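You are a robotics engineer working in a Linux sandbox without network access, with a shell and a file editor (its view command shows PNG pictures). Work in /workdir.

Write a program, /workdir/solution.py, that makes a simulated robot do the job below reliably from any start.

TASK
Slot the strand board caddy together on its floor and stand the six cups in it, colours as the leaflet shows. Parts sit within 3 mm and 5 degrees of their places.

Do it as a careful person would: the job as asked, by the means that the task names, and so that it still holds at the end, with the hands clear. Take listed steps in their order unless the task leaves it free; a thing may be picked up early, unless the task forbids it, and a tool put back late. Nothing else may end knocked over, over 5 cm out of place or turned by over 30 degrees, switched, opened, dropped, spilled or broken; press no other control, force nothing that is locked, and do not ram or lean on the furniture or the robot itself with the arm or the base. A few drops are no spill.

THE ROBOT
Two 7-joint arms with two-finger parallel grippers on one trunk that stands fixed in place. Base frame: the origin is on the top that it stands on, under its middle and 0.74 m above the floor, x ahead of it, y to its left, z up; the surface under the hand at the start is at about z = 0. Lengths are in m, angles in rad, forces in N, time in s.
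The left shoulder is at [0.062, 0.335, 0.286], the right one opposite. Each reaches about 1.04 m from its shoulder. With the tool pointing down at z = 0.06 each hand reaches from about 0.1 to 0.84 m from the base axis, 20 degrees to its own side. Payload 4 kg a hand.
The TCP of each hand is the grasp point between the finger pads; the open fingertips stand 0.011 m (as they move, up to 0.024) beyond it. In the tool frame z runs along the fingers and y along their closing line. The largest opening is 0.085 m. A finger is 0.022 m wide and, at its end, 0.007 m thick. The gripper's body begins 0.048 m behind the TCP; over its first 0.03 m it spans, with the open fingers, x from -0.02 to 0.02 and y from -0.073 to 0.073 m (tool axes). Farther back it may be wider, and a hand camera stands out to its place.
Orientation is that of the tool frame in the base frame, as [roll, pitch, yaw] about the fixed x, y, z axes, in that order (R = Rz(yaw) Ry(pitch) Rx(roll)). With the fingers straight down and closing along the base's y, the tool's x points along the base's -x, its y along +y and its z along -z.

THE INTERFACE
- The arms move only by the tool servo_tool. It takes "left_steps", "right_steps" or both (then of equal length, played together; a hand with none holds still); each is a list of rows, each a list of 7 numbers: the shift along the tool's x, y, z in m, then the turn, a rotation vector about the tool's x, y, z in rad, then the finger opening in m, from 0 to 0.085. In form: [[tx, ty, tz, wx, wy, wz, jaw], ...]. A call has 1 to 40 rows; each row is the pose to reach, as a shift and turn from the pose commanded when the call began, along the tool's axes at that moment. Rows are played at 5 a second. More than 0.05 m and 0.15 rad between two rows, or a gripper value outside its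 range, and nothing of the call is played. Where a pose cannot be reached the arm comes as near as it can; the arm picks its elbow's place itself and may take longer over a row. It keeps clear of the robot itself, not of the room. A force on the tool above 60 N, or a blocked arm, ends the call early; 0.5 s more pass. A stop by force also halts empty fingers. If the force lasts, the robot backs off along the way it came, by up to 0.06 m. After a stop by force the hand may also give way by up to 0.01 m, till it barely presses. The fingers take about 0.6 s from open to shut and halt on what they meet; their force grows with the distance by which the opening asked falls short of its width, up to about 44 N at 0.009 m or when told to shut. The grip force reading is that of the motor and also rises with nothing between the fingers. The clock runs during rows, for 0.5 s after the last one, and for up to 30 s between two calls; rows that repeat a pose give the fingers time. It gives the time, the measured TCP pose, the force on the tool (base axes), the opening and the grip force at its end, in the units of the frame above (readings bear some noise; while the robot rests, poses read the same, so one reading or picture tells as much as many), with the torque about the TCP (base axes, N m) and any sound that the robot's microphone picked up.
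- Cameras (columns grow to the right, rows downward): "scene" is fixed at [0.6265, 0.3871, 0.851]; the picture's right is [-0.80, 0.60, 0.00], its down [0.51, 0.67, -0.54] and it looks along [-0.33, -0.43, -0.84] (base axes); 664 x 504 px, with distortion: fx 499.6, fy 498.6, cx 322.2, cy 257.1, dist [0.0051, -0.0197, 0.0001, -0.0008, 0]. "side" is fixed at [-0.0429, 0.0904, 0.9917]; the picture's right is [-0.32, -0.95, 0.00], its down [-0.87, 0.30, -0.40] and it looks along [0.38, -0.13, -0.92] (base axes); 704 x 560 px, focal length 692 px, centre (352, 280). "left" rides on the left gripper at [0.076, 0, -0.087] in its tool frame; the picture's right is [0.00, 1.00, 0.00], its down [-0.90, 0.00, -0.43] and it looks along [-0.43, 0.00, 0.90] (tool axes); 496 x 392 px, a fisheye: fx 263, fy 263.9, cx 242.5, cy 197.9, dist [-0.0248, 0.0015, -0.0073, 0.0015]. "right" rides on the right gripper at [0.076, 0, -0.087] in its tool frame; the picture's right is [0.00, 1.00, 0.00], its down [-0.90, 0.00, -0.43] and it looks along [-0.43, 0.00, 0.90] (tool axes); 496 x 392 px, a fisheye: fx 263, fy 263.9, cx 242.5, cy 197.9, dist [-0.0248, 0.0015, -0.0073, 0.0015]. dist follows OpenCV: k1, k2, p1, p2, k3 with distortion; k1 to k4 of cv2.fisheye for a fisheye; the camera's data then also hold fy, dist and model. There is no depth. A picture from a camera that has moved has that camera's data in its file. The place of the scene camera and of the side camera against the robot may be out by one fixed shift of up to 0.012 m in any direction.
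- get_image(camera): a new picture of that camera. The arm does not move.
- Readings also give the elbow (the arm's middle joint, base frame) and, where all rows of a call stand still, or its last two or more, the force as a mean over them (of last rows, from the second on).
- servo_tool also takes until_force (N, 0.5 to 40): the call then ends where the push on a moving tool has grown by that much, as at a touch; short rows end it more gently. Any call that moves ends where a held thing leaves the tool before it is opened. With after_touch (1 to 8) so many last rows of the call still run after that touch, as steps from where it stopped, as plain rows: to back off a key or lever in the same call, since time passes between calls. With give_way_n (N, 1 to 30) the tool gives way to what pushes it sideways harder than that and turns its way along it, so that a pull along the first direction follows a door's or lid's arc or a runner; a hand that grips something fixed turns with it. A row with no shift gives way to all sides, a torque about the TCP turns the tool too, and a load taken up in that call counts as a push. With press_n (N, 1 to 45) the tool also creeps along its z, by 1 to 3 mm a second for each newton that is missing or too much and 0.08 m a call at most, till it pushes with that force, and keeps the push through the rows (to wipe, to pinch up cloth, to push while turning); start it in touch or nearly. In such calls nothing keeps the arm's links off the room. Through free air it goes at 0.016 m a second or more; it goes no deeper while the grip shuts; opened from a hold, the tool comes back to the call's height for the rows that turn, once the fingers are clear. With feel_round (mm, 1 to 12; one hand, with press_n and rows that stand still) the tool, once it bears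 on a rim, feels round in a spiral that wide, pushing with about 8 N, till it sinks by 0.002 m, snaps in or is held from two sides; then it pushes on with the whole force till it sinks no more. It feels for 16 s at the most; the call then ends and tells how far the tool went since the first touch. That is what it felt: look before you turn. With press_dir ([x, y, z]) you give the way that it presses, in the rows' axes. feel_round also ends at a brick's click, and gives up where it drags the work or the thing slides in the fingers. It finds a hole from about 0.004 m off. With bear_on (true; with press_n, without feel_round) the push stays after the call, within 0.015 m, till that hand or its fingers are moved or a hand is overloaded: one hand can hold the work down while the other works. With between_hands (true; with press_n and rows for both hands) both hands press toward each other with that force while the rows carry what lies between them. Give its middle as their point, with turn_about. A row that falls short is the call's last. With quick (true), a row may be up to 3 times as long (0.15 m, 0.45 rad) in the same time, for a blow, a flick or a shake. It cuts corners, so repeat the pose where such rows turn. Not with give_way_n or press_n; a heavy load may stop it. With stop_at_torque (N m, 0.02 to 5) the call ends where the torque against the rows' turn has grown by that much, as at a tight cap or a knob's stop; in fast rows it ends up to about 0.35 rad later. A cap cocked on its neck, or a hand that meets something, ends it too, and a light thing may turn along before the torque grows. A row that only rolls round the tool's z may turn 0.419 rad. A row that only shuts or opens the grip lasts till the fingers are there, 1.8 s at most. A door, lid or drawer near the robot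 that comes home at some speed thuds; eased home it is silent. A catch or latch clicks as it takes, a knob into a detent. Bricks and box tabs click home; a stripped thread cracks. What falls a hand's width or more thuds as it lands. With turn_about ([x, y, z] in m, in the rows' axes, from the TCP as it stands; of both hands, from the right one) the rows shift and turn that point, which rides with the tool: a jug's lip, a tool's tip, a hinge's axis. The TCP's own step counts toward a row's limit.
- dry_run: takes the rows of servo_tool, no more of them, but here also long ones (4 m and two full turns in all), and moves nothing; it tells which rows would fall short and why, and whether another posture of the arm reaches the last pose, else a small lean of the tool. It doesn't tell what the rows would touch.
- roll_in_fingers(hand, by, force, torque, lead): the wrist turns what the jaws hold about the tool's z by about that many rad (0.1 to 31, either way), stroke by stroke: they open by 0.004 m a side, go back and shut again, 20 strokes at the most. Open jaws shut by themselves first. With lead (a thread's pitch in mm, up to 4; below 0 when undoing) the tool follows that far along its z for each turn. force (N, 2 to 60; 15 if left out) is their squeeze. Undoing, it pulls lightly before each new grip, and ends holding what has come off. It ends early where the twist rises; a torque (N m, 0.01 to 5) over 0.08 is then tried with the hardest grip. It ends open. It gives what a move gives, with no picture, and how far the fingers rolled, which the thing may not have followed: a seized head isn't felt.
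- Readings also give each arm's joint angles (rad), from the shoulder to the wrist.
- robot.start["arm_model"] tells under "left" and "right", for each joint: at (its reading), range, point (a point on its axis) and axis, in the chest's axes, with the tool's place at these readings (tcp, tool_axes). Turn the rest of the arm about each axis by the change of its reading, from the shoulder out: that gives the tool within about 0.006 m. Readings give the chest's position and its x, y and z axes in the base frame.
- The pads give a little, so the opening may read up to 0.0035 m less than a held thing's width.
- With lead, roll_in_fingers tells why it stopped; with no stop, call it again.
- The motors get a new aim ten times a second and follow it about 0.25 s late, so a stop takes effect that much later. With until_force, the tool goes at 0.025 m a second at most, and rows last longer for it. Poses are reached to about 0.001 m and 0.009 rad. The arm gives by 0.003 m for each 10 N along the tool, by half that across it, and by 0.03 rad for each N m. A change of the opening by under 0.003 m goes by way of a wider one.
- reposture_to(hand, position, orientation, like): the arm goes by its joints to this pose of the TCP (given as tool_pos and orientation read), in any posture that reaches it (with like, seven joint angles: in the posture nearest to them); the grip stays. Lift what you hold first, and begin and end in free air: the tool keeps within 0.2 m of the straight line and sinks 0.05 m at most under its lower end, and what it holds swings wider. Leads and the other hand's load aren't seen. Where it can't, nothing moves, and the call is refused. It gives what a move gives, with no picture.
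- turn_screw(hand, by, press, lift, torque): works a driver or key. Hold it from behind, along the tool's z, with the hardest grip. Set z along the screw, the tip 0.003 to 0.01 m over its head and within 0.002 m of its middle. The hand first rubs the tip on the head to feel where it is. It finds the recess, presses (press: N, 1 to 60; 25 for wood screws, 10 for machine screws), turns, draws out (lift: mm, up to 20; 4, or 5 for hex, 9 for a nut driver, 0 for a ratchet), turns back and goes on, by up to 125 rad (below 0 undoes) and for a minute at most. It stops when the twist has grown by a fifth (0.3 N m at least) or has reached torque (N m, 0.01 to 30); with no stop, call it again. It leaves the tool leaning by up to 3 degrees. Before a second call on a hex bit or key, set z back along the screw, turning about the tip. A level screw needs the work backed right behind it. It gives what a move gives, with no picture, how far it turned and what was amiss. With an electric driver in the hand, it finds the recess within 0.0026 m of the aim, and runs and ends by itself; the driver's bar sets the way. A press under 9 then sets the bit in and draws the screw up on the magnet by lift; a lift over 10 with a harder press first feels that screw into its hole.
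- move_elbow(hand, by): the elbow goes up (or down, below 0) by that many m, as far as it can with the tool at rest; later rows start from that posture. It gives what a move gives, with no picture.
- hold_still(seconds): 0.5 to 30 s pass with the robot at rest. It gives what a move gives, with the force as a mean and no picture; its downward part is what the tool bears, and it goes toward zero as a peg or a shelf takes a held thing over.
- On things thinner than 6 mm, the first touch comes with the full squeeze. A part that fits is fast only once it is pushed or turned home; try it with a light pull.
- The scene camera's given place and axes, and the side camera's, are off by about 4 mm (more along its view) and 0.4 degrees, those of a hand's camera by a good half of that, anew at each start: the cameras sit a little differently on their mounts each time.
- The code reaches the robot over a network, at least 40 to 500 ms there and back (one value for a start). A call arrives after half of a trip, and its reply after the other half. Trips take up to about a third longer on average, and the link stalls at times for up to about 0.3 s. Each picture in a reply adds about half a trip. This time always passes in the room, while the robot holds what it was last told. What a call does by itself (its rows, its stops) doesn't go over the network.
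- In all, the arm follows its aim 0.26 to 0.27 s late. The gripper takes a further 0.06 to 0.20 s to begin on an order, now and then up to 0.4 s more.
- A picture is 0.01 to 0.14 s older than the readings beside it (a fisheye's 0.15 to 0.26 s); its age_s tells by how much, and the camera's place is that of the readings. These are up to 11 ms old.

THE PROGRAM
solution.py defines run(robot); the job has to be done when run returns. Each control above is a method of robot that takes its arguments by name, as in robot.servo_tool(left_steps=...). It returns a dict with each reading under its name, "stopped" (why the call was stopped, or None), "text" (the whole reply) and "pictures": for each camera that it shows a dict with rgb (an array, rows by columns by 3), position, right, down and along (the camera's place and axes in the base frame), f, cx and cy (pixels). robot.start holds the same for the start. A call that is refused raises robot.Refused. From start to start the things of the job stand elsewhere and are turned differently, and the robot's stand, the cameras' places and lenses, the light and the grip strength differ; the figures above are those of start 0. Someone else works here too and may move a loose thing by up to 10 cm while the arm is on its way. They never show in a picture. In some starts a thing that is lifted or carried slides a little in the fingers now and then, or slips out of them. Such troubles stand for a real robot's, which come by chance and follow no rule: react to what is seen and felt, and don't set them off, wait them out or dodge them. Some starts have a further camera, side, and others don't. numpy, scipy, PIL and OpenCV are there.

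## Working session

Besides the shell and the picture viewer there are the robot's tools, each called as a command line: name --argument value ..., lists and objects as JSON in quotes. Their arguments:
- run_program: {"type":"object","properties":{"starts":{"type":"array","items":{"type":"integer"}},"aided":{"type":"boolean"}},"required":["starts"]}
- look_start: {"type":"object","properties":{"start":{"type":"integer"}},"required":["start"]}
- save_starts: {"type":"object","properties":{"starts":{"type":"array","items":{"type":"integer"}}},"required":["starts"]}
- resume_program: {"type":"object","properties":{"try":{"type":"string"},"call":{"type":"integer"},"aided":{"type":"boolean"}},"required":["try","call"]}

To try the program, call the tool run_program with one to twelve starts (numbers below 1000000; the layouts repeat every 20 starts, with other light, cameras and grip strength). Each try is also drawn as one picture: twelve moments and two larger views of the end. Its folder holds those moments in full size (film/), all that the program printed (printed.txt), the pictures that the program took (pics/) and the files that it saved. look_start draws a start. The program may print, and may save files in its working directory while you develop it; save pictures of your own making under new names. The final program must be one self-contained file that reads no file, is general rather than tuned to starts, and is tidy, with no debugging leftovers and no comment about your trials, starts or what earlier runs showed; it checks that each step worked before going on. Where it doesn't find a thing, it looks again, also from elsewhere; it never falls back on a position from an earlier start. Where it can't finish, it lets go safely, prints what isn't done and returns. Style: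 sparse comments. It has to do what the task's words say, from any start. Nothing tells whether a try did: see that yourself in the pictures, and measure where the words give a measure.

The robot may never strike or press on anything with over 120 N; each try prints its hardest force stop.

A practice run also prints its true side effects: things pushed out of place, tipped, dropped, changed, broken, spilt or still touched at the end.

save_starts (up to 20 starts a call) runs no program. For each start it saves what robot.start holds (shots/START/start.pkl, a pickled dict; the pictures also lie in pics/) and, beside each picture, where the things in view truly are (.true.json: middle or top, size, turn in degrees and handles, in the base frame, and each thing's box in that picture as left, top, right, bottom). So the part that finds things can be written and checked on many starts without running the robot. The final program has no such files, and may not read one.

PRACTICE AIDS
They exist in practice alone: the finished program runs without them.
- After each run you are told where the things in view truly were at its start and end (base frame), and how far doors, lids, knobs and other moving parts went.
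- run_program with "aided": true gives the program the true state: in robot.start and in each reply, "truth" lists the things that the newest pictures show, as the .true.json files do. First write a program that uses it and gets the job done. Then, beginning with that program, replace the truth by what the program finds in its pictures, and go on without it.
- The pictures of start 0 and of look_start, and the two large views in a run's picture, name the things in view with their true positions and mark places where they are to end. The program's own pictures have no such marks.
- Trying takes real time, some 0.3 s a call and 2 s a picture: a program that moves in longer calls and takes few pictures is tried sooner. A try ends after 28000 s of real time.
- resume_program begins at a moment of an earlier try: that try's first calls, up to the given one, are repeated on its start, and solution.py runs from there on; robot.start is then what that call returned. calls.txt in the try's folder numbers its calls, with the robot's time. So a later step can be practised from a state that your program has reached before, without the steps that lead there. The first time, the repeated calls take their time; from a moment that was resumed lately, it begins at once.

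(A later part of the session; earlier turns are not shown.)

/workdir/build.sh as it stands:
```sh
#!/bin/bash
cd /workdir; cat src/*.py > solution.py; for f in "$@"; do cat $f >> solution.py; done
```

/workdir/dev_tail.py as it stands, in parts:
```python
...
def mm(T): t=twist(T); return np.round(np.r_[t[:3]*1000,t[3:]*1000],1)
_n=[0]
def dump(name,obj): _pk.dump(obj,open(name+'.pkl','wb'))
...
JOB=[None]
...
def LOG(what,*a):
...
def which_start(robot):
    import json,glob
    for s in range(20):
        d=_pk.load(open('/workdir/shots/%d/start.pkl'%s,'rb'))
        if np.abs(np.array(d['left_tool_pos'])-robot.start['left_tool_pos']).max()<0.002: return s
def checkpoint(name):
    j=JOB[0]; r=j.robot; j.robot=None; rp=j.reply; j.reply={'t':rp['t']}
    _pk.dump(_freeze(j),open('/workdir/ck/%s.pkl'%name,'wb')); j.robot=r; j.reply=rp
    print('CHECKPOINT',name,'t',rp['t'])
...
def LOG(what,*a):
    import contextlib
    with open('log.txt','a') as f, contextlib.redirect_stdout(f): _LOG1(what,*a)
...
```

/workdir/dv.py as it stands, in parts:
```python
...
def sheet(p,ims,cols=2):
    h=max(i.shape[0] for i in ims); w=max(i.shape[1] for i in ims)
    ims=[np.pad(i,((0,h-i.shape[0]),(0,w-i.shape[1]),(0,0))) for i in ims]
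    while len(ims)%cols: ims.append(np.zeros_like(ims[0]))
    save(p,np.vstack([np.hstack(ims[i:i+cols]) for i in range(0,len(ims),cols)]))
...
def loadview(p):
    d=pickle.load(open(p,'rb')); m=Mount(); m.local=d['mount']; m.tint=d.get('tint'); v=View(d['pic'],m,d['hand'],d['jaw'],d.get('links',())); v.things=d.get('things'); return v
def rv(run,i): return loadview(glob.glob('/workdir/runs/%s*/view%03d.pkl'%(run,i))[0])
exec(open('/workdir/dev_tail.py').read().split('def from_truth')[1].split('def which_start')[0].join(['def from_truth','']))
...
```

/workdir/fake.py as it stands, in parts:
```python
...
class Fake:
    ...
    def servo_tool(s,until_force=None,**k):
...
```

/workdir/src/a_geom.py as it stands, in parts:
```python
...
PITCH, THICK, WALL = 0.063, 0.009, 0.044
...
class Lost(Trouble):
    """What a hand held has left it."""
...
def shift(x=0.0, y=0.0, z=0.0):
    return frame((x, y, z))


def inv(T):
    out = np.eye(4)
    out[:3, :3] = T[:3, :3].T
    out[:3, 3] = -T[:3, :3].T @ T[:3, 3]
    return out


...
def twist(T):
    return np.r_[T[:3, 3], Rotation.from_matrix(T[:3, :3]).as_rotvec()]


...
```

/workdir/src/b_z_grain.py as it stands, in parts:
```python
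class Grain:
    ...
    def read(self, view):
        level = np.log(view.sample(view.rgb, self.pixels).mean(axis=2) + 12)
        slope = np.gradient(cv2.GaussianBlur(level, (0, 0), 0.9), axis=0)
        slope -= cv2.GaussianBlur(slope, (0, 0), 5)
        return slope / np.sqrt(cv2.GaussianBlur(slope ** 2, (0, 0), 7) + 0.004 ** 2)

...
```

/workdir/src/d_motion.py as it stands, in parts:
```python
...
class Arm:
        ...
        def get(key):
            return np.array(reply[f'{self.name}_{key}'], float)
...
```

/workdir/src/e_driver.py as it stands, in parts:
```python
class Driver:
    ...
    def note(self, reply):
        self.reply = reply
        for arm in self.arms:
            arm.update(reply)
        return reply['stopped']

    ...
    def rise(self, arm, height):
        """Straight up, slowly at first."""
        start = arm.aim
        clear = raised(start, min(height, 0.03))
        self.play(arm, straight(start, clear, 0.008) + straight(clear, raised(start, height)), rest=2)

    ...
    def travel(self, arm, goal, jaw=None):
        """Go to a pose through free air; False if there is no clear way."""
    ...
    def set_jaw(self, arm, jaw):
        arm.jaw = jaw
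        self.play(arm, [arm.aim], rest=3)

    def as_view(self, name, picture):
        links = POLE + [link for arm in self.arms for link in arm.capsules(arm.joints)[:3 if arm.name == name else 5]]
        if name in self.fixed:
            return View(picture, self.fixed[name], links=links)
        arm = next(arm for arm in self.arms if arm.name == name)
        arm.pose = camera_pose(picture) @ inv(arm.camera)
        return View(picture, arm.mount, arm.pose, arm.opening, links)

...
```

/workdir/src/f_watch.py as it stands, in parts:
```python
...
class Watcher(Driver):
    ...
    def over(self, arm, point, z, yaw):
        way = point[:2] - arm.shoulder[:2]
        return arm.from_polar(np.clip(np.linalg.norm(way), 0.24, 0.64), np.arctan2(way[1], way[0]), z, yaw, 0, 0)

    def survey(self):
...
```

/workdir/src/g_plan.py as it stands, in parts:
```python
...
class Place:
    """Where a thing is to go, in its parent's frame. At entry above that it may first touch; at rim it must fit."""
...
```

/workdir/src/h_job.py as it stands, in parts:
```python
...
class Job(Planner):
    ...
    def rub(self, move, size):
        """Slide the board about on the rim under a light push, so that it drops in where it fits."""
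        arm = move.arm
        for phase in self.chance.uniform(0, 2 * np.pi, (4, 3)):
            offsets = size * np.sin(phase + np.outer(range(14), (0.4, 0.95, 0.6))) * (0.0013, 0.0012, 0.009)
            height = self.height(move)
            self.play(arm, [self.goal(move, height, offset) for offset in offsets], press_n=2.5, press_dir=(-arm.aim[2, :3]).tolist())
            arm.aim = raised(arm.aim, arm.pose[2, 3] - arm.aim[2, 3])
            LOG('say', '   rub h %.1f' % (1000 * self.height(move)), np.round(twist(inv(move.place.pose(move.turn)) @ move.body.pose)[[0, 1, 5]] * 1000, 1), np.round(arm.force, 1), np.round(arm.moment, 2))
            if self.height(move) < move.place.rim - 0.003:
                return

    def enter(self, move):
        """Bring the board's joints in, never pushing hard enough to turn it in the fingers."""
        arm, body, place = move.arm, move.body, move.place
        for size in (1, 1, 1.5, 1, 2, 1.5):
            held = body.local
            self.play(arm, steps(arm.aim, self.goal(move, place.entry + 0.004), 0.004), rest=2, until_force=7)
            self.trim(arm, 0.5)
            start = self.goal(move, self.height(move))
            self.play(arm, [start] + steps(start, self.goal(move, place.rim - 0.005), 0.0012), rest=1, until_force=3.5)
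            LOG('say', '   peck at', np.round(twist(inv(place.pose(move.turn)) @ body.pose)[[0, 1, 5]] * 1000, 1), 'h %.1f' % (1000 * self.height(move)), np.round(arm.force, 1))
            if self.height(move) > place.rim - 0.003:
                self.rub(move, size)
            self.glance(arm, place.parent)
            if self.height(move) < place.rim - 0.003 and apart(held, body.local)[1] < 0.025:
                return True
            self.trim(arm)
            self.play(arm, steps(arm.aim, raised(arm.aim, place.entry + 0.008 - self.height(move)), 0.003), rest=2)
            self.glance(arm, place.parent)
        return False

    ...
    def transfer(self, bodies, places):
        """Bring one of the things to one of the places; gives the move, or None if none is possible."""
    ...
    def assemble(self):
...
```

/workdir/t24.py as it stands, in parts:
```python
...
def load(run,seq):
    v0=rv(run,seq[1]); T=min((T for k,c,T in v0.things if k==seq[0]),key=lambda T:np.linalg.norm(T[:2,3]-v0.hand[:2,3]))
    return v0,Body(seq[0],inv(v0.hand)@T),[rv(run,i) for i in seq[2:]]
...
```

View /workdir/v/a.png

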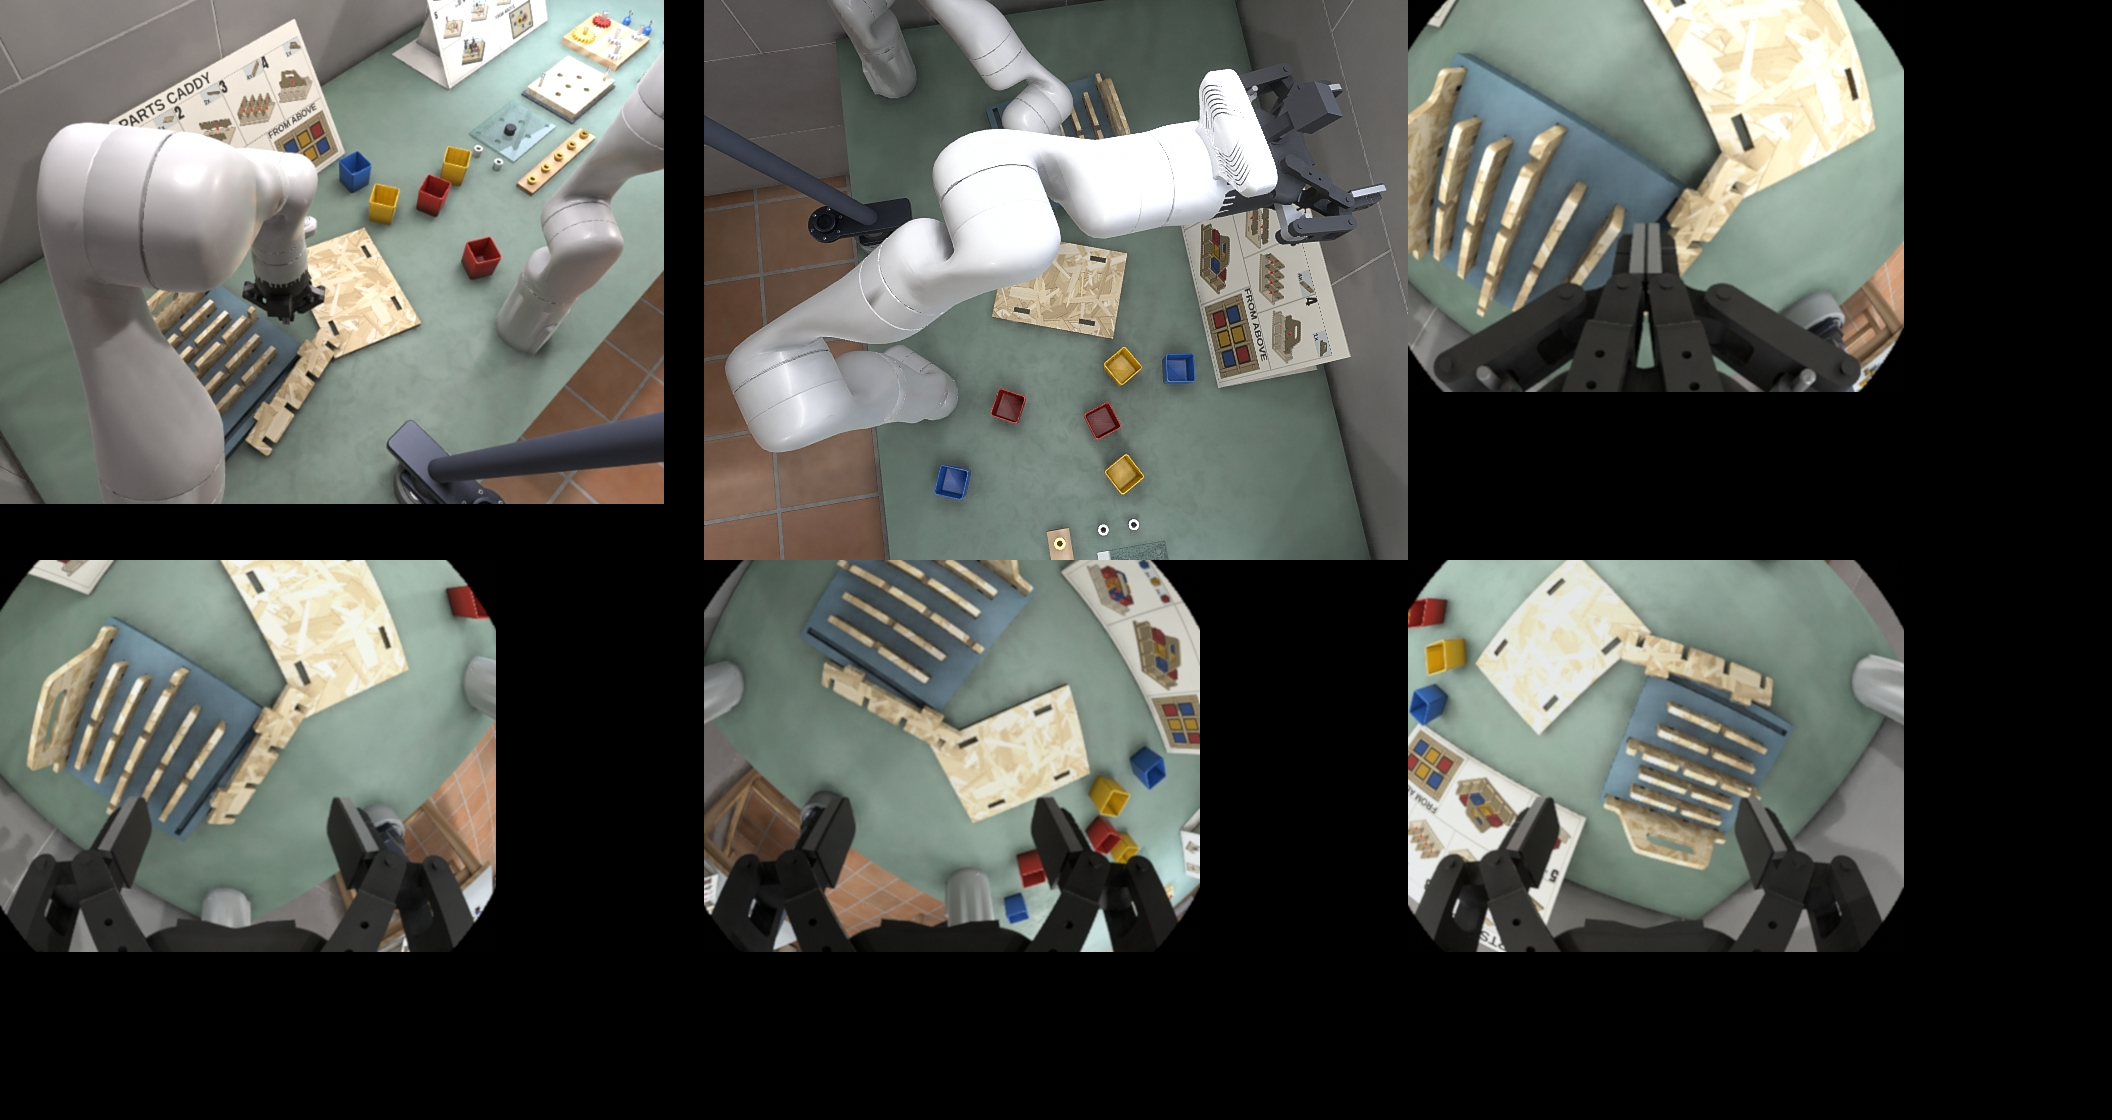

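```bash
cd /workdir && python3 - <<'E'
p='src/h_job.py'; s=open(p).read()
s=s.replace("(0.0013, 0.0012, 0.009)","(0.0016, 0.0012, 0.009)").replace("for size in (1, 1, 1.5, 1, 2, 1.5):","for size in (1, 1.4, 1, 1.8, 1, 1.4, 2):")
open(p,'w').write(s)
E
cat > x6.py <<'E'

def install_drops(job,rng):
    """dev only: open the jaws somewhere on the way"""
    job.drop=False
    glide=Job.glide
    def dropping(self,arm,poses):
        if not (self.drop and arm.held): return glide(self,arm,poses)
        self.drop=False
        poses=list(poses); k=int(rng.integers(0,len(poses))); poses+=poses[-1:]*6
        part=poses[:k+6]
        for a in range(0,len(part),40):
            rows=[[*map(float,twist(inv(arm.aim)@T)),float(arm.held and (arm.width+0.008 if k-1<=a+i<=k+2 else 0))] for i,T in enumerate(part[a:a+40])]
            st=self.note(self.robot.servo_tool(**{arm.name+'_steps':rows})); arm.aim=arm.pose if st else part[a:a+40][-1]
            if st: break
        LOG('say','NOTE dropped',str(arm.held),k,len(poses)-6,mm(poses[k])[:3],'now',mm(arm.pose)[:3],(st or '')[:50])
        self.trail=[T[:3,3] for T in part]
        raise Lost('dropped')
    Job.glide=dropping

def run(robot):
    import traceback
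    job=Job(robot); JOB[0]=job; n=which_start(robot)
    rng=np.random.default_rng(n+100); install_drops(job,rng)
    def gather():
        arm=job.active; body=arm.held; arm.held=None; job.things.remove(body); job.set_jaw(arm,0.085); job.rise(arm,0.08)
        spot=np.mean(job.trail[-7:-3],axis=0); out=[]
        for yaw in (1.9,0,-1.9):
            for dy in (-0.025,0.025):
                if job.travel(arm,job.over(arm,spot,0.2,yaw)@shift(0.024,dy)):
                    r=robot.get_image(camera=arm.name); v=job.as_view(arm.name,r['pictures'][arm.name]); LOG('keep',v,'lost'); out.append(_n[0])
        tr=r.get('truth'); tr=tr['things'] if isinstance(tr,dict) else tr
        dump('drop%03d'%out[0],dict(views=out,kind=body.kind,colour=body.colour,spot=spot,truth=tr,walls=job.walls,arm=arm.name))
        checkpoint('d%d_%s'%(n,body.kind))
    try:
        job.survey(); floor=job.floor
        stage=[0,1,2,3,4,5,6,7,2,4,7,1][n%12]; count=[0]
        put=Job.put
        def counted(self,move):
            self.drop=count[0]>=stage; count[0]+=1
            put(self,move)
        Job.put=counted
        try: job.assemble()
        except Lost: gather()
        for k in range(2):
            cups=[b for b in job.things if b.kind=='cup' and b.parent is None]
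            try: job.transfer(cups,[Place(floor, shift(x*PITCH,y*PITCH/2,0),WALL) for x in (-1,0,1) for y in (-1,1)])
            except Lost: gather()
    except Trouble as e:
        print('TROUBLE',e); LOG('say','TROUBLE',e,job.reply['stopped'])
    except Exception:
        print(traceback.format_exc()[-900:])
E
./build.sh dev_tail.py x6.py && python3 -c "import solution"
```

```text
(no output)
```

run_program --starts '[0,1,2,3,4,5,6,7]' --aided true

```text
start 0: the program ran to its end; ended at 335 s after 113 calls; force stops 0; side effects: none; picture: runs/015_start0/film.png
truly, at the start (base frame, m): caddy floor middle [0.215, -0.099, 0.006], turned -10.0 degrees; caddy side middle [0.305, 0.167, 0.034], turned -87.0 degrees; caddy side middle [0.412, 0.173, 0.034], turned -87.0 degrees; cross board middle [0.341, 0.169, 0.028], turned -87.0 degrees; cross board middle [0.377, 0.171, 0.028], turned -87.0 degrees; cross board middle [0.448, 0.174, 0.028], turned -87.0 degrees; cross board middle [0.484, 0.176, 0.028], turned -87.0 degrees; handle board middle [0.52, 0.178, 0.066], turned -87.0 degrees; red parts cup middle [0.45, -0.012, 0.031], turned -160.0 degrees; red parts cup middle [0.352, -0.28, 0.031], turned -129.0 degrees; yellow parts cup middle [0.523, -0.374, 0.031], turned -163.0 degrees; yellow parts cup middle [0.297, -0.401, 0.031], turned -74.0 degrees; blue parts cup middle [0.502, -0.25, 0.031], turned 157.0 degrees; blue parts cup middle [0.413, -0.142, 0.031], turned -156.0 degrees; spacer sleeve middle [0.385, -0.465, 0.011], turned -90.0 degrees; spacer sleeve middle [0.33, -0.465, 0.011], turned -90.0 degrees
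truly, at the end (base frame, m): caddy floor middle [0.215, -0.099, 0.006], turned -10.0 degrees; caddy side middle [0.305, 0.167, 0.034], turned -87.0 degrees; caddy side middle [0.236, -0.11, 0.017], turned 178.0 degrees; cross board middle [0.341, 0.169, 0.028], turned -87.0 degrees; cross board middle [0.377, 0.171, 0.028], turned -87.0 degrees; cross board middle [0.448, 0.174, 0.028], turned -87.0 degrees; cross board middle [0.484, 0.176, 0.028], turned -87.0 degrees; handle board middle [0.52, 0.178, 0.066], turned -87.0 degrees; red parts cup middle [0.448, -0.014, 0.031], turned -160.0 degrees; red parts cup middle [0.352, -0.28, 0.031], turned -129.0 degrees; yellow parts cup middle [0.523, -0.374, 0.031], turned -163.0 degrees; yellow parts cup middle [0.297, -0.401, 0.031], turned -74.0 degrees; blue parts cup middle [0.502, -0.25, 0.031], turned 157.0 degrees; blue parts cup middle [0.198, -0.151, 0.049], turned 178.0 degrees; slotted board holder middle [0.412, 0.173, 0.011], turned -87.0 degrees; caddy leaflet middle [0.679, -0.049, 0.133], turned -91.0 degrees
CHECKPOINT d0_side t 173.7
CHECKPOINT d0_cup t 254.4
CHECKPOINT d0_cup t 334.6

start 1: the program ran to its end; ended at 404 s after 130 calls; force stops 0; side effects: none; picture: runs/015_start1/film.png
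truly, at the start (base frame, m): caddy floor middle [0.375, -0.048, 0.006], turned 79.0 degrees; caddy side middle [0.249, 0.245, 0.034], turned -94.0 degrees; caddy side middle [0.357, 0.238, 0.034], turned -94.0 degrees; cross board middle [0.285, 0.243, 0.028], turned -94.0 degrees; cross board middle [0.321, 0.24, 0.028], turned -94.0 degrees; cross board middle [0.393, 0.235, 0.028], turned -94.0 degrees; cross board middle [0.429, 0.233, 0.028], turned -94.0 degrees; handle board middle [0.465, 0.23, 0.066], turned -94.0 degrees; red parts cup middle [0.437, -0.41, 0.031], turned 43.0 degrees; red parts cup middle [0.127, -0.116, 0.031], turned 116.0 degrees; yellow parts cup middle [0.301, -0.227, 0.031], turned -161.0 degrees; yellow parts cup middle [0.251, -0.356, 0.031], turned 126.0 degrees; blue parts cup middle [0.44, -0.292, 0.031], turned 30.0 degrees; blue parts cup middle [0.136, -0.248, 0.031], turned -160.0 degrees; slotted board holder middle [0.357, 0.238, 0.011], turned -94.0 degrees; caddy leaflet middle [0.61, -0.074, 0.133], turned -91.0 degrees
truly, at the end (base frame, m): caddy floor middle [0.375, -0.048, 0.006], turned 79.0 degrees; caddy side middle [0.291, 0.139, 0.042], turned -100.0 degrees; caddy side middle [0.437, -0.06, 0.029], turned -100.0 degrees; cross board middle [0.285, 0.243, 0.028], turned -94.0 degrees; cross board middle [0.321, 0.24, 0.028], turned -94.0 degrees; cross board middle [0.393, 0.235, 0.028], turned -94.0 degrees; cross board middle [0.429, 0.233, 0.028], turned -94.0 degrees; handle board middle [0.465, 0.23, 0.066], turned -94.0 degrees; red parts cup middle [0.376, -0.223, 0.031], turned 71.0 degrees; red parts cup middle [0.127, -0.116, 0.031], turned 116.0 degrees; yellow parts cup middle [0.301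, -0.227, 0.031], turned -161.0 degrees; yellow parts cup middle [0.251, -0.356, 0.031], turned 126.0 degrees; blue parts cup middle [0.362, 0.01, 0.043], turned 78.0 degrees; blue parts cup middle [0.136, -0.248, 0.031], turned -160.0 degrees; caddy leaflet middle [0.61, -0.074, 0.133], turned -91.0 degrees; spacer sleeve middle [0.335, -0.465, 0.011], turned -90.0 degrees
CHECKPOINT d1_side t 236.8
CHECKPOINT d1_cup t 322.3
CHECKPOINT d1_cup t 403.9

start 2: the program ran to its end; ended at 432 s after 144 calls; force stops 0; side effects: none; picture: runs/015_start2/film.png
truly, at the start (base frame, m): caddy floor middle [0.315, -0.15, 0.006], turned -90.0 degrees; caddy side middle [0.159, 0.162, 0.034], turned -87.0 degrees; caddy side middle [0.267, 0.168, 0.034], turned -87.0 degrees; cross board middle [0.195, 0.164, 0.028], turned -87.0 degrees; cross board middle [0.231, 0.166, 0.028], turned -87.0 degrees; cross board middle [0.303, 0.171, 0.028], turned -87.0 degrees; cross board middle [0.339, 0.173, 0.028], turned -87.0 degrees; handle board middle [0.375, 0.175, 0.066], turned -87.0 degrees; red parts cup middle [0.171, -0.203, 0.031], turned -60.0 degrees; red parts cup middle [0.254, -0.382, 0.031], turned -91.0 degrees; yellow parts cup middle [0.405, -0.523, 0.031], turned 57.0 degrees; yellow parts cup middle [0.268, -0.463, 0.031], turned -77.0 degrees; blue parts cup middle [0.444, -0.218, 0.031], turned 93.0 degrees; blue parts cup middle [0.457, -0.37, 0.031], turned -22.0 degrees; caddy leaflet middle [0.598, -0.088, 0.133], turned -92.0 degrees; slotted board holder middle [0.267, 0.168, 0.011], turned -87.0 degrees
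truly, at the end (base frame, m): caddy floor middle [0.315, -0.15, 0.006], turned -90.0 degrees; caddy side middle [0.252, -0.15, 0.029], turned -90.0 degrees; caddy side middle [0.378, -0.149, 0.029], turned -90.0 degrees; cross board middle [0.254, 0.059, 0.027], turned -108.0 degrees; cross board middle [0.231, 0.166, 0.028], turned -87.0 degrees; cross board middle [0.303, 0.171, 0.028], turned -87.0 degrees; cross board middle [0.339, 0.173, 0.028], turned -87.0 degrees; handle board middle [0.375, 0.175, 0.066], turned -87.0 degrees; red parts cup middle [0.171, -0.203, 0.031], turned -60.0 degrees; red parts cup middle [0.254, -0.382, 0.031], turned -91.0 degrees; yellow parts cup middle [0.405, -0.523, 0.031], turned 57.0 degrees; yellow parts cup middle [0.268, -0.463, 0.031], turned -77.0 degrees; blue parts cup middle [0.443, -0.187, 0.025], turned 117.0 degrees; blue parts cup middle [0.521, -0.344, 0.031], turned -39.0 degrees; caddy leaflet middle [0.598, -0.088, 0.133], turned -92.0 degrees; spacer sleeve middle [0.335, -0.565, 0.011], turned -90.0 degrees
CHECKPOINT d2_cross t 274.8
CHECKPOINT d2_cup t 354.2
CHECKPOINT d2_cup t 431.7

start 3: the program ran to its end; ended at 497 s after 163 calls; force stops 0; side effects: none; picture: runs/015_start3/film.png
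truly, at the start (base frame, m): caddy floor middle [0.415, -0.224, 0.006], turned -17.0 degrees; caddy side middle [0.148, 0.127, 0.034], turned -106.0 degrees; caddy side middle [0.252, 0.098, 0.034], turned -106.0 degrees; cross board middle [0.183, 0.117, 0.028], turned -106.0 degrees; cross board middle [0.217, 0.107, 0.028], turned -106.0 degrees; cross board middle [0.286, 0.088, 0.028], turned -106.0 degrees; cross board middle [0.321, 0.078, 0.028], turned -106.0 degrees; handle board middle [0.356, 0.068, 0.066], turned -106.0 degrees; red parts cup middle [0.209, -0.11, 0.031], turned 138.0 degrees; red parts cup middle [0.231, -0.394, 0.031], turned 144.0 degrees; yellow parts cup middle [0.352, -0.422, 0.031], turned 17.0 degrees; yellow parts cup middle [0.285, -0.517, 0.031], turned -168.0 degrees; blue parts cup middle [0.467, -0.387, 0.031], turned 89.0 degrees; blue parts cup middle [0.376, -0.538, 0.031], turned 132.0 degrees; spacer sleeve middle [0.385, -0.615, 0.011], turned -90.0 degrees; spacer sleeve middle [0.33, -0.615, 0.011], turned -90.0 degrees
truly, at the end (base frame, m): caddy floor middle [0.413, -0.222, 0.006], turned -17.0 degrees; caddy side middle [0.395, -0.282, 0.029], turned 163.0 degrees; caddy side middle [0.432, -0.161, 0.029], turned -17.0 degrees; cross board middle [0.256, -0.045, 0.034], turned -86.0 degrees; cross board middle [0.322, -0.194, 0.034], turned -107.0 degrees; cross board middle [0.287, 0.088, 0.028], turned -106.0 degrees; cross board middle [0.321, 0.078, 0.028], turned -106.0 degrees; handle board middle [0.356, 0.069, 0.066], turned -106.0 degrees; red parts cup middle [0.203, -0.111, 0.031], turned 137.0 degrees; red parts cup middle [0.231, -0.394, 0.031], turned 144.0 degrees; yellow parts cup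 middle [0.352, -0.422, 0.031], turned 17.0 degrees; yellow parts cup middle [0.283, -0.509, 0.031], turned -168.0 degrees; blue parts cup middle [0.467, -0.387, 0.031], turned 89.0 degrees; blue parts cup middle [0.385, -0.519, 0.031], turned 131.0 degrees; flanged bush middle [0.25, -0.625, 0.015], turned -90.0 degrees; spacer sleeve middle [0.33, -0.615, 0.011], turned -90.0 degrees
CHECKPOINT d3_cross t 338.1
CHECKPOINT d3_cup t 419.2
CHECKPOINT d3_cup t 496.9

start 4: the program ran to its end; ended at 537 s after 182 calls; force stops 0; side effects: none; picture: runs/015_start4/film.png
truly, at the start (base frame, m): caddy floor middle [0.339, -0.183, 0.006], turned -103.0 degrees; caddy side middle [0.244, 0.091, 0.034], turned -73.0 degrees; caddy side middle [0.347, 0.123, 0.034], turned -73.0 degrees; cross board middle [0.278, 0.102, 0.028], turned -73.0 degrees; cross board middle [0.312, 0.113, 0.028], turned -73.0 degrees; cross board middle [0.381, 0.134, 0.028], turned -73.0 degrees; cross board middle [0.415, 0.145, 0.028], turned -73.0 degrees; handle board middle [0.45, 0.156, 0.066], turned -73.0 degrees; red parts cup middle [0.288, -0.53, 0.031], turned -53.0 degrees; red parts cup middle [0.581, -0.464, 0.031], turned 8.0 degrees; yellow parts cup middle [0.093, -0.188, 0.031], turned -104.0 degrees; yellow parts cup middle [0.161, -0.392, 0.031], turned -154.0 degrees; blue parts cup middle [0.48, -0.375, 0.031], turned -86.0 degrees; blue parts cup middle [0.323, -0.429, 0.031], turned 117.0 degrees; slotted board holder middle [0.347, 0.123, 0.011], turned -73.0 degrees; caddy leaflet middle [0.67, -0.192, 0.133], turned -91.0 degrees
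truly, at the end (base frame, m): caddy floor middle [0.34, -0.185, 0.006], turned -102.0 degrees; caddy side middle [0.402, -0.199, 0.029], turned -102.0 degrees; caddy side middle [0.279, -0.172, 0.029], turned -102.0 degrees; cross board middle [0.361, -0.093, 0.034], turned -12.0 degrees; cross board middle [0.347, -0.155, 0.034], turned -12.0 degrees; cross board middle [0.381, 0.134, 0.028], turned -73.0 degrees; cross board middle [0.416, 0.145, 0.028], turned -73.0 degrees; handle board middle [0.326, 0.111, 0.041], turned -72.0 degrees; red parts cup middle [0.288, -0.53, 0.031], turned -53.0 degrees; red parts cup middle [0.594, -0.453, 0.031], turned 6.0 degrees; yellow parts cup middle [0.175, -0.258, 0.025], turned -180.0 degrees; yellow parts cup middle [0.161, -0.392, 0.031], turned -154.0 degrees; blue parts cup middle [0.48, -0.375, 0.031], turned -86.0 degrees; blue parts cup middle [0.323, -0.429, 0.031], turned 117.0 degrees; spacer sleeve middle [0.33, -0.615, 0.011], turned -90.0 degrees; flanged bush middle [0.25, -0.625, 0.015], turned -90.0 degrees
CHECKPOINT d4_handle t 345.7
CHECKPOINT d4_cup t 424.9
CHECKPOINT d4_cup t 536.5

start 5: the program ran to its end; ended at 624 s after 201 calls; force stops 0; side effects: none; picture: runs/015_start5/film.png
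truly, at the start (base frame, m): caddy floor middle [0.338, 0.013, 0.006], turned -95.0 degrees; caddy side middle [0.206, 0.332, 0.034], turned -103.0 degrees; caddy side middle [0.311, 0.307, 0.034], turned -103.0 degrees; cross board middle [0.241, 0.324, 0.028], turned -103.0 degrees; cross board middle [0.276, 0.315, 0.028], turned -103.0 degrees; cross board middle [0.346, 0.298, 0.028], turned -103.0 degrees; cross board middle [0.381, 0.29, 0.028], turned -103.0 degrees; handle board middle [0.416, 0.282, 0.066], turned -103.0 degrees; red parts cup middle [0.157, -0.057, 0.031], turned 54.0 degrees; red parts cup middle [0.428, -0.327, 0.031], turned -82.0 degrees; yellow parts cup middle [0.538, -0.316, 0.031], turned 94.0 degrees; yellow parts cup middle [0.334, -0.267, 0.031], turned -165.0 degrees; blue parts cup middle [0.437, -0.213, 0.031], turned -107.0 degrees; blue parts cup middle [0.225, -0.218, 0.031], turned -111.0 degrees; slotted board holder middle [0.311, 0.307, 0.011], turned -103.0 degrees; caddy leaflet middle [0.625, -0.003, 0.133], turned -82.0 degrees
truly, at the end (base frame, m): caddy floor middle [0.339, 0.014, 0.006], turned -95.0 degrees; caddy side middle [0.276, 0.02, 0.029], turned -95.0 degrees; caddy side middle [0.402, 0.008, 0.029], turned -95.0 degrees; cross board middle [0.33, -0.08, 0.034], turned 175.0 degrees; cross board middle [0.336, -0.017, 0.034], turned 175.0 degrees; cross board middle [0.35, 0.274, 0.044], turned -113.0 degrees; cross board middle [0.381, 0.29, 0.028], turned -103.0 degrees; handle board middle [0.205, 0.331, 0.066], turned -103.0 degrees; red parts cup middle [0.157, -0.057, 0.031], turned 54.0 degrees; red parts cup middle [0.332, 0.063, 0.043], turned -7.0 degrees; yellow parts cup middle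 [0.538, -0.316, 0.031], turned 94.0 degrees; yellow parts cup middle [0.334, -0.267, 0.031], turned -165.0 degrees; blue parts cup middle [0.439, -0.17, 0.031], turned -58.0 degrees; blue parts cup middle [0.225, -0.218, 0.031], turned -111.0 degrees; slotted board holder middle [0.311, 0.307, 0.011], turned -103.0 degrees; caddy leaflet middle [0.625, -0.003, 0.133], turned -82.0 degrees
CHECKPOINT d5_cross t 448.5
CHECKPOINT d5_cup t 531.4
CHECKPOINT d5_cup t 623.2

start 6: the program ran to its end; ended at 201 s after 70 calls; force stops 0; side effects: cd side0 is still touched; picture: runs/015_start6/film.png
truly, at the start (base frame, m): caddy floor middle [0.203, -0.154, 0.006], turned 100.0 degrees; caddy side middle [0.15, 0.16, 0.034], turned -82.0 degrees; caddy side middle [0.257, 0.175, 0.034], turned -82.0 degrees; cross board middle [0.186, 0.165, 0.028], turned -82.0 degrees; cross board middle [0.222, 0.17, 0.028], turned -82.0 degrees; cross board middle [0.293, 0.18, 0.028], turned -82.0 degrees; cross board middle [0.329, 0.185, 0.028], turned -82.0 degrees; handle board middle [0.364, 0.189, 0.066], turned -82.0 degrees; red parts cup middle [0.302, -0.361, 0.031], turned -38.0 degrees; red parts cup middle [0.268, -0.497, 0.031], turned -113.0 degrees; yellow parts cup middle [0.177, -0.446, 0.031], turned -19.0 degrees; yellow parts cup middle [0.175, -0.34, 0.031], turned -12.0 degrees; blue parts cup middle [0.374, -0.196, 0.031], turned -144.0 degrees; blue parts cup middle [0.429, -0.496, 0.031], turned -41.0 degrees; caddy leaflet middle [0.563, -0.11, 0.133], turned -90.0 degrees; spacer sleeve middle [0.285, -0.565, 0.011], turned -90.0 degrees
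truly, at the end (base frame, m): caddy floor middle [0.201, -0.157, 0.006], turned 100.0 degrees; caddy side middle [0.151, 0.16, 0.109], turned -82.0 degrees; caddy side middle [0.263, -0.146, 0.029], turned -79.0 degrees; cross board middle [0.187, 0.165, 0.028], turned -82.0 degrees; cross board middle [0.222, 0.17, 0.028], turned -82.0 degrees; cross board middle [0.294, 0.18, 0.028], turned -82.0 degrees; cross board middle [0.329, 0.185, 0.028], turned -82.0 degrees; handle board middle [0.365, 0.19, 0.066], turned -82.0 degrees; red parts cup middle [0.302, -0.361, 0.031], turned -38.0 degrees; red parts cup middle [0.268, -0.497, 0.031], turned -113.0 degrees; yellow parts cup middle [0.177, -0.446, 0.031], turned -19.0 degrees; yellow parts cup middle [0.175, -0.34, 0.031], turned -12.0 degrees; blue parts cup middle [0.374, -0.196, 0.031], turned -144.0 degrees; blue parts cup middle [0.429, -0.496, 0.031], turned -41.0 degrees; slotted board holder middle [0.258, 0.175, 0.011], turned -82.0 degrees
TROUBLE there is no way to the place of the side board

start 7: the program ran to its end; ended at 637 s after 232 calls; force stops 0; side effects: none; picture: runs/015_start7/film.png
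truly, at the start (base frame, m): caddy floor middle [0.327, -0.161, 0.006], turned -20.0 degrees; caddy side middle [0.271, 0.106, 0.034], turned -82.0 degrees; caddy side middle [0.378, 0.122, 0.034], turned -82.0 degrees; cross board middle [0.307, 0.111, 0.028], turned -82.0 degrees; cross board middle [0.342, 0.116, 0.028], turned -82.0 degrees; cross board middle [0.414, 0.127, 0.028], turned -82.0 degrees; cross board middle [0.449, 0.132, 0.028], turned -82.0 degrees; handle board middle [0.485, 0.137, 0.066], turned -82.0 degrees; red parts cup middle [0.196, -0.375, 0.031], turned -28.0 degrees; red parts cup middle [0.359, -0.428, 0.031], turned 18.0 degrees; yellow parts cup middle [0.413, -0.338, 0.031], turned -149.0 degrees; yellow parts cup middle [0.381, -0.525, 0.031], turned -61.0 degrees; blue parts cup middle [0.515, -0.358, 0.031], turned 172.0 degrees; blue parts cup middle [0.08, -0.49, 0.031], turned 159.0 degrees; caddy leaflet middle [0.679, -0.19, 0.133], turned -89.0 degrees; slotted board holder middle [0.378, 0.122, 0.011], turned -82.0 degrees
truly, at the end (base frame, m): caddy floor middle [0.325, -0.161, 0.006], turned -20.0 degrees; caddy side middle [0.346, -0.101, 0.029], turned -20.0 degrees; caddy side middle [0.304, -0.22, 0.029], turned -20.0 degrees; cross board middle [0.236, -0.129, 0.034], turned -110.0 degrees; cross board middle [0.295, -0.15, 0.034], turned -110.0 degrees; cross board middle [0.355, -0.172, 0.034], turned -110.0 degrees; cross board middle [0.414, -0.193, 0.034], turned -110.0 degrees; handle board middle [0.328, 0.116, 0.027], turned -82.0 degrees; red parts cup middle [0.196, -0.375, 0.031], turned -28.0 degrees; red parts cup middle [0.317, -0.167, 0.069], turned 70.0 degrees; yellow parts cup middle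 [0.392, -0.177, 0.077], turned -99.0 degrees; yellow parts cup middle [0.381, -0.525, 0.031], turned -61.0 degrees; blue parts cup middle [0.515, -0.358, 0.031], turned 172.0 degrees; blue parts cup middle [0.08, -0.49, 0.031], turned 159.0 degrees; slotted board holder middle [0.378, 0.122, 0.011], turned -82.0 degrees; caddy leaflet middle [0.679, -0.19, 0.133], turned -89.0 degrees
CHECKPOINT d7_handle t 460.6
CHECKPOINT d7_cup t 571.0
CHECKPOINT d7_cup t 636.8
```

```bash
cd /workdir
tail -12 runs/015_start6/log.txt | sed 's/  */ /g' | cut -c1-200; ls runs/015_*/drop* | wc -l; cat > t30.py <<'E'
exec(open('dv.py').read())
ims=[]
for f in sorted(glob.glob('runs/015_*/drop*.pkl')):
    d=pickle.load(open(f,'rb'))
    if (d['kind']=='cup')!=(sys.argv[1]=='cup'): continue
    v=loadview(f.rsplit('/',1)[0]+'/view%03d.pkl'%d['views'][2])
    im=v.rgb[:330,48:448].astype(np.uint8).copy(); cv2.putText(im,f[14:-4].replace('/drop',' ')+' '+d['kind'],(5,20),0,0.6,(255,0,255),2); ims.append(im)
sheet('v/a.png',ims,4)
E
python3 t30.py board
```

```text
140 rub h 0.6 [ 1.9 -1.4 7.2] [ 1.3 -0.6 -1.3] [-0.02 -0.03 -0.05]
140 look#13 floor [ 2.5 -1.9 0. 0. 0. 5.6] sd [0.22 0.16 0. 0. 0. 2.53] ag 0.79 113
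144 home h 0.2 [ 0.8 -0.3 0.9] [0. 0.01 0. ]
148 look#14 floor [ 0.3 0.1 0. 0. 0. -3.3] sd [0.1 0.07 0. 0. 0. 0.96] ag 1.00 224
169 == right side board [ 6.1 -0. 35.5 -0. -2621.6 -0. ] to [ 0. -63.] 3.1
186 look#15 rack [-0. 0.4 0. 0. 0. 4.6] sd [0.08 0.04 0. 0. 0. 0.67] ag 0.99 119
189 look#16 rack [-0.2 -0.2 0. 0. 0. 0.3] sd [0.07 0.04 0. 0. 0. 0.64] ag 0.95 108
192 down err [ 0.3 0.9 0.3 6.8 -2. -2.1] aim [ 0. 0. -0.] F [0.5 0.2 0.3] M [-0.05 0.03 -0.01] op 22.6 
194 shut err [0.4 0.8 0.1 7.3 0. 2.2] aim [ 0. 0. -0.] F [ 0.7 -2. 0.7] M [-0.02 0.06 0.17] op 9.4 
194 look#17 side board [-0.1 -0.1 0. 0. 0. -2.3] sd [0.23 0.06 0. 0. 0. 1.04] ag 0.95 99
198 lifted err [ 0.7 0.3 -0.5 4.8 -0. -2.2] aim [-0. 0. 0.] F [-0.2 -0.8 0.9] M [ 0.01 -0.01 -0. ] op 8.8 
201 TROUBLE there is no way to the place of the side board None
21
```

View /workdir/v/a.png

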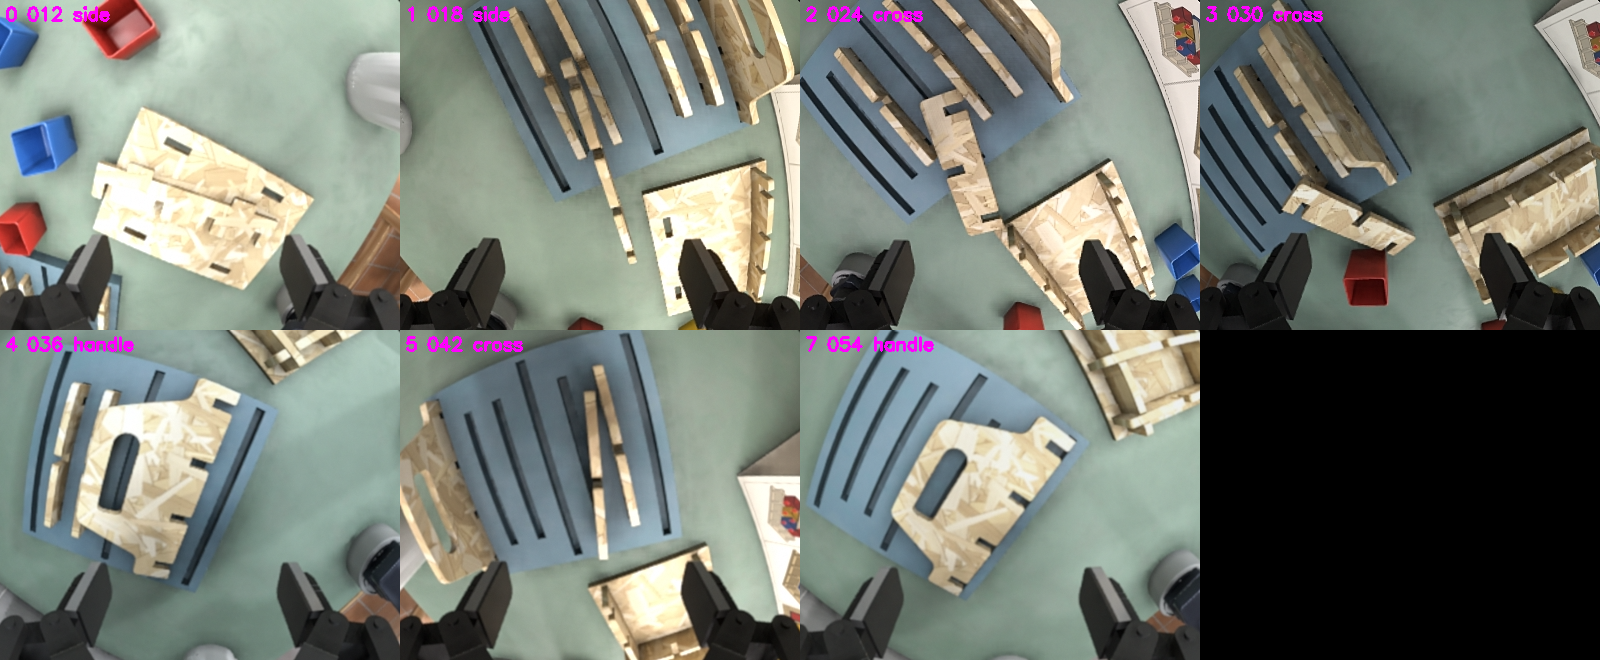

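```bash
cd /workdir && sed -i 's/im=v.rgb\[:330,48:448\]/im=v.rgb[20:300,98:398]/; s/ims,4)/ims,5)/' t30.py && python3 t30.py cup
```

```text
(no output)
```

View /workdir/v/a.png

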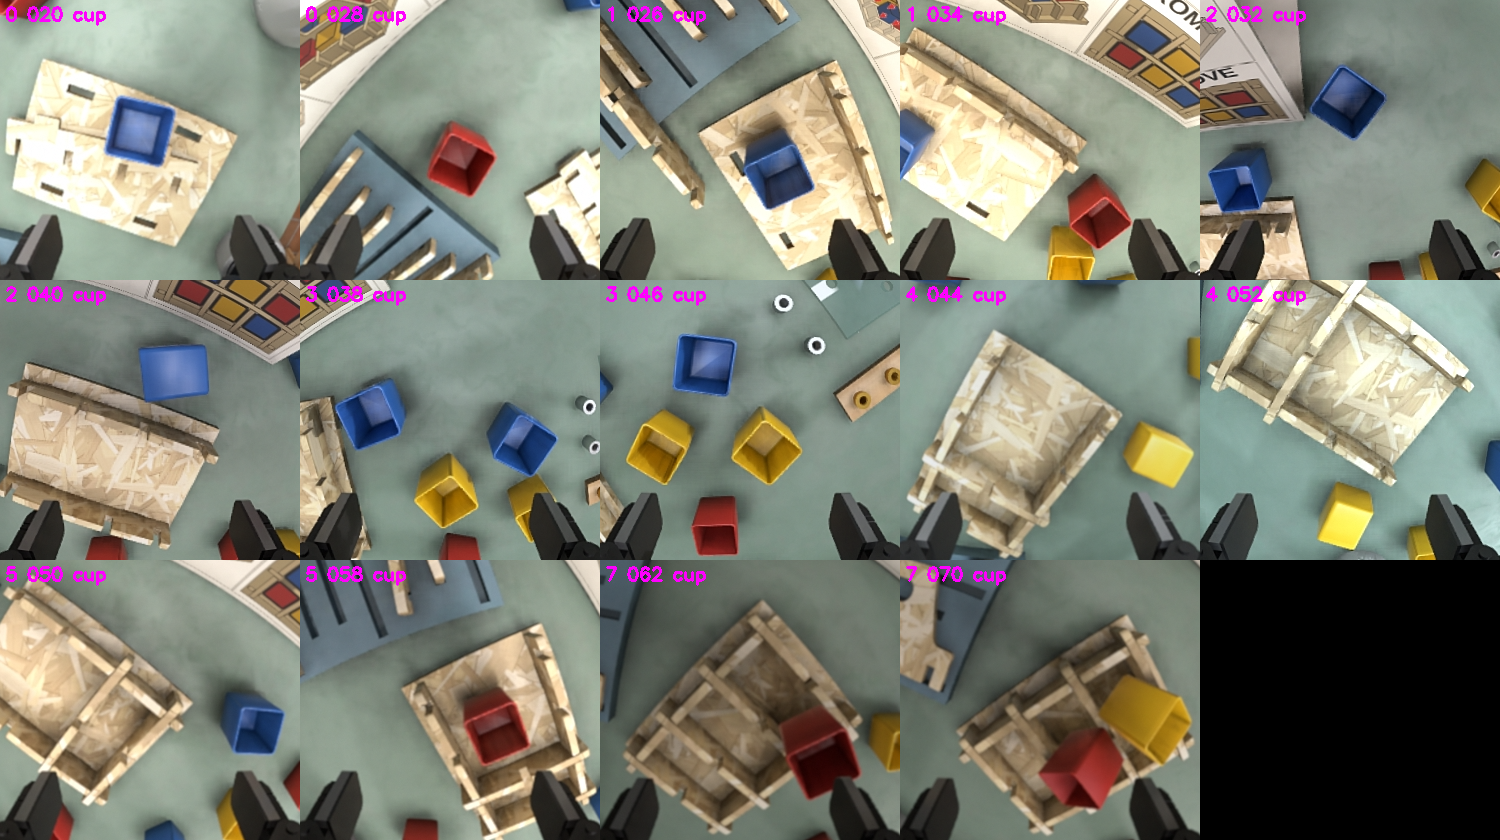

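```bash
cd /workdir && cat fake.py | head -60; cat t10.py; tail -3 runs/015_start6/calls.txt | cut -c1-400
```

```text
# kinematic stand-in: checks the planning on all layouts
import sys,time,glob,os,types
exec(''.join(open(f).read() for f in sorted(glob.glob('/workdir/src/*.py')))+open('dev_tail.py').read())
def LOG(what,*a):
    if what=='say' and a[0]=='==': g=JOB[0].lastmove.grip; print(' %s%s%s%s(%.0f)'%(a[1][0].upper(),a[2].split()[0][:2],'p' if g.width<0.003 else '',('/%.1f'%np.arccos(-g.pose[2,2])).replace('/0.0',''),time.time()-T0[0]),end='',flush=True); T0[0]=time.time()
T0=[0]
class Fake:
    def __init__(s,start):
        s.start=start; s.state=dict(start); s.arms={n:Arm(n,start) for n in('left','right')}; s.rows=0
    def servo_tool(s,until_force=None,**k):
        (key,rows),=k.items(); a=s.arms[key[:-6]]; base=a.aim; assert len(rows)<=40
        last=np.eye(4); s.rows+=len(rows)+3
        for r in rows:
            D=frame(r[:3],r[3:6]); d=apart(last,D); assert d[0]<0.05 and d[1]<0.15,d; last=D
            a.aim=base@D; q=a.follow(a.joints,a.aim)
            if q is None: print('     unreachable',mm(a.aim)[:3])
            else: a.joints=q
        return s.report(a,rows[-1][6] or JOB[0].lastmove.grip.width)
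    def move_elbow(s,hand,by):
        a=s.arms[hand]; a.joints=a.elbow_up(a.joints); print('^',end=''); return s.report(a,s.state[hand+'_opening'])
    def report(s,a,jaw):
        n=a.name; s.state.update({n+'_tool_pos':a.aim[:3,3],n+'_orientation':Rotation.from_matrix(a.aim[:3,:3]).as_euler('xyz'),n+'_joint angles':a.joints,n+'_opening':jaw,'stopped':None})
        return dict(s.state)
_p=Job.plan
def plan(s,*a,**k):
    s.lastmove=_p(s,*a,**k); return s.lastmove
Job.plan=plan
Job.look=lambda *a,**k:True
Job.view=lambda *a:None
class Fit:
    def __init__(s,*a,**k): pass
    def agreement(s,*a,**k): return 1,100
_F=Findings
def make(s):
    r=Fake(_pk.load(open(f'shots/{s}/start.pkl','rb')))
    job=Job(r); JOB[0]=job
    p='ck/found%d.pkl'%s
    if not os.path.exists(p):
        f=_F([job.as_view(n,pic) for n,pic in r.start['pictures'].items()]); _pk.dump((f.table,f.corner,f.elbow_room),open(p,'wb'))
    f=_F.__new__(_F); f.table,f.corner,f.elbow_room=_pk.load(open(p,'rb'))
    j=types.SimpleNamespace(things=[]); from_truth(j,s)
    f.floor,f.rack,f.boards,f.cups,f.missing=j.floor,j.rack,j.boards,j.cups,[]; f.leaflets=[b for b in j.things if b.kind=='leaflet']
    f.pattern=('blue','yellow','red','red','yellow','blue')
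    globals()['Findings']=lambda v:f
    job.survey(); return job
exec(open('fake.py').read())
for s in map(int,sys.argv[1:]):
    print('\nstart',s,end=':'); T0[0]=time.time()
    job=make(s)
    try: job.assemble(); print(' rows',job.robot.rows,end='')
    except Trouble as e: print('  TROUBLE',e,job.active.name,job.walls.round(2))
68 197.8 s servo_tool
69 200.0 s move_elbow
70 201.1 s move_elbow
```

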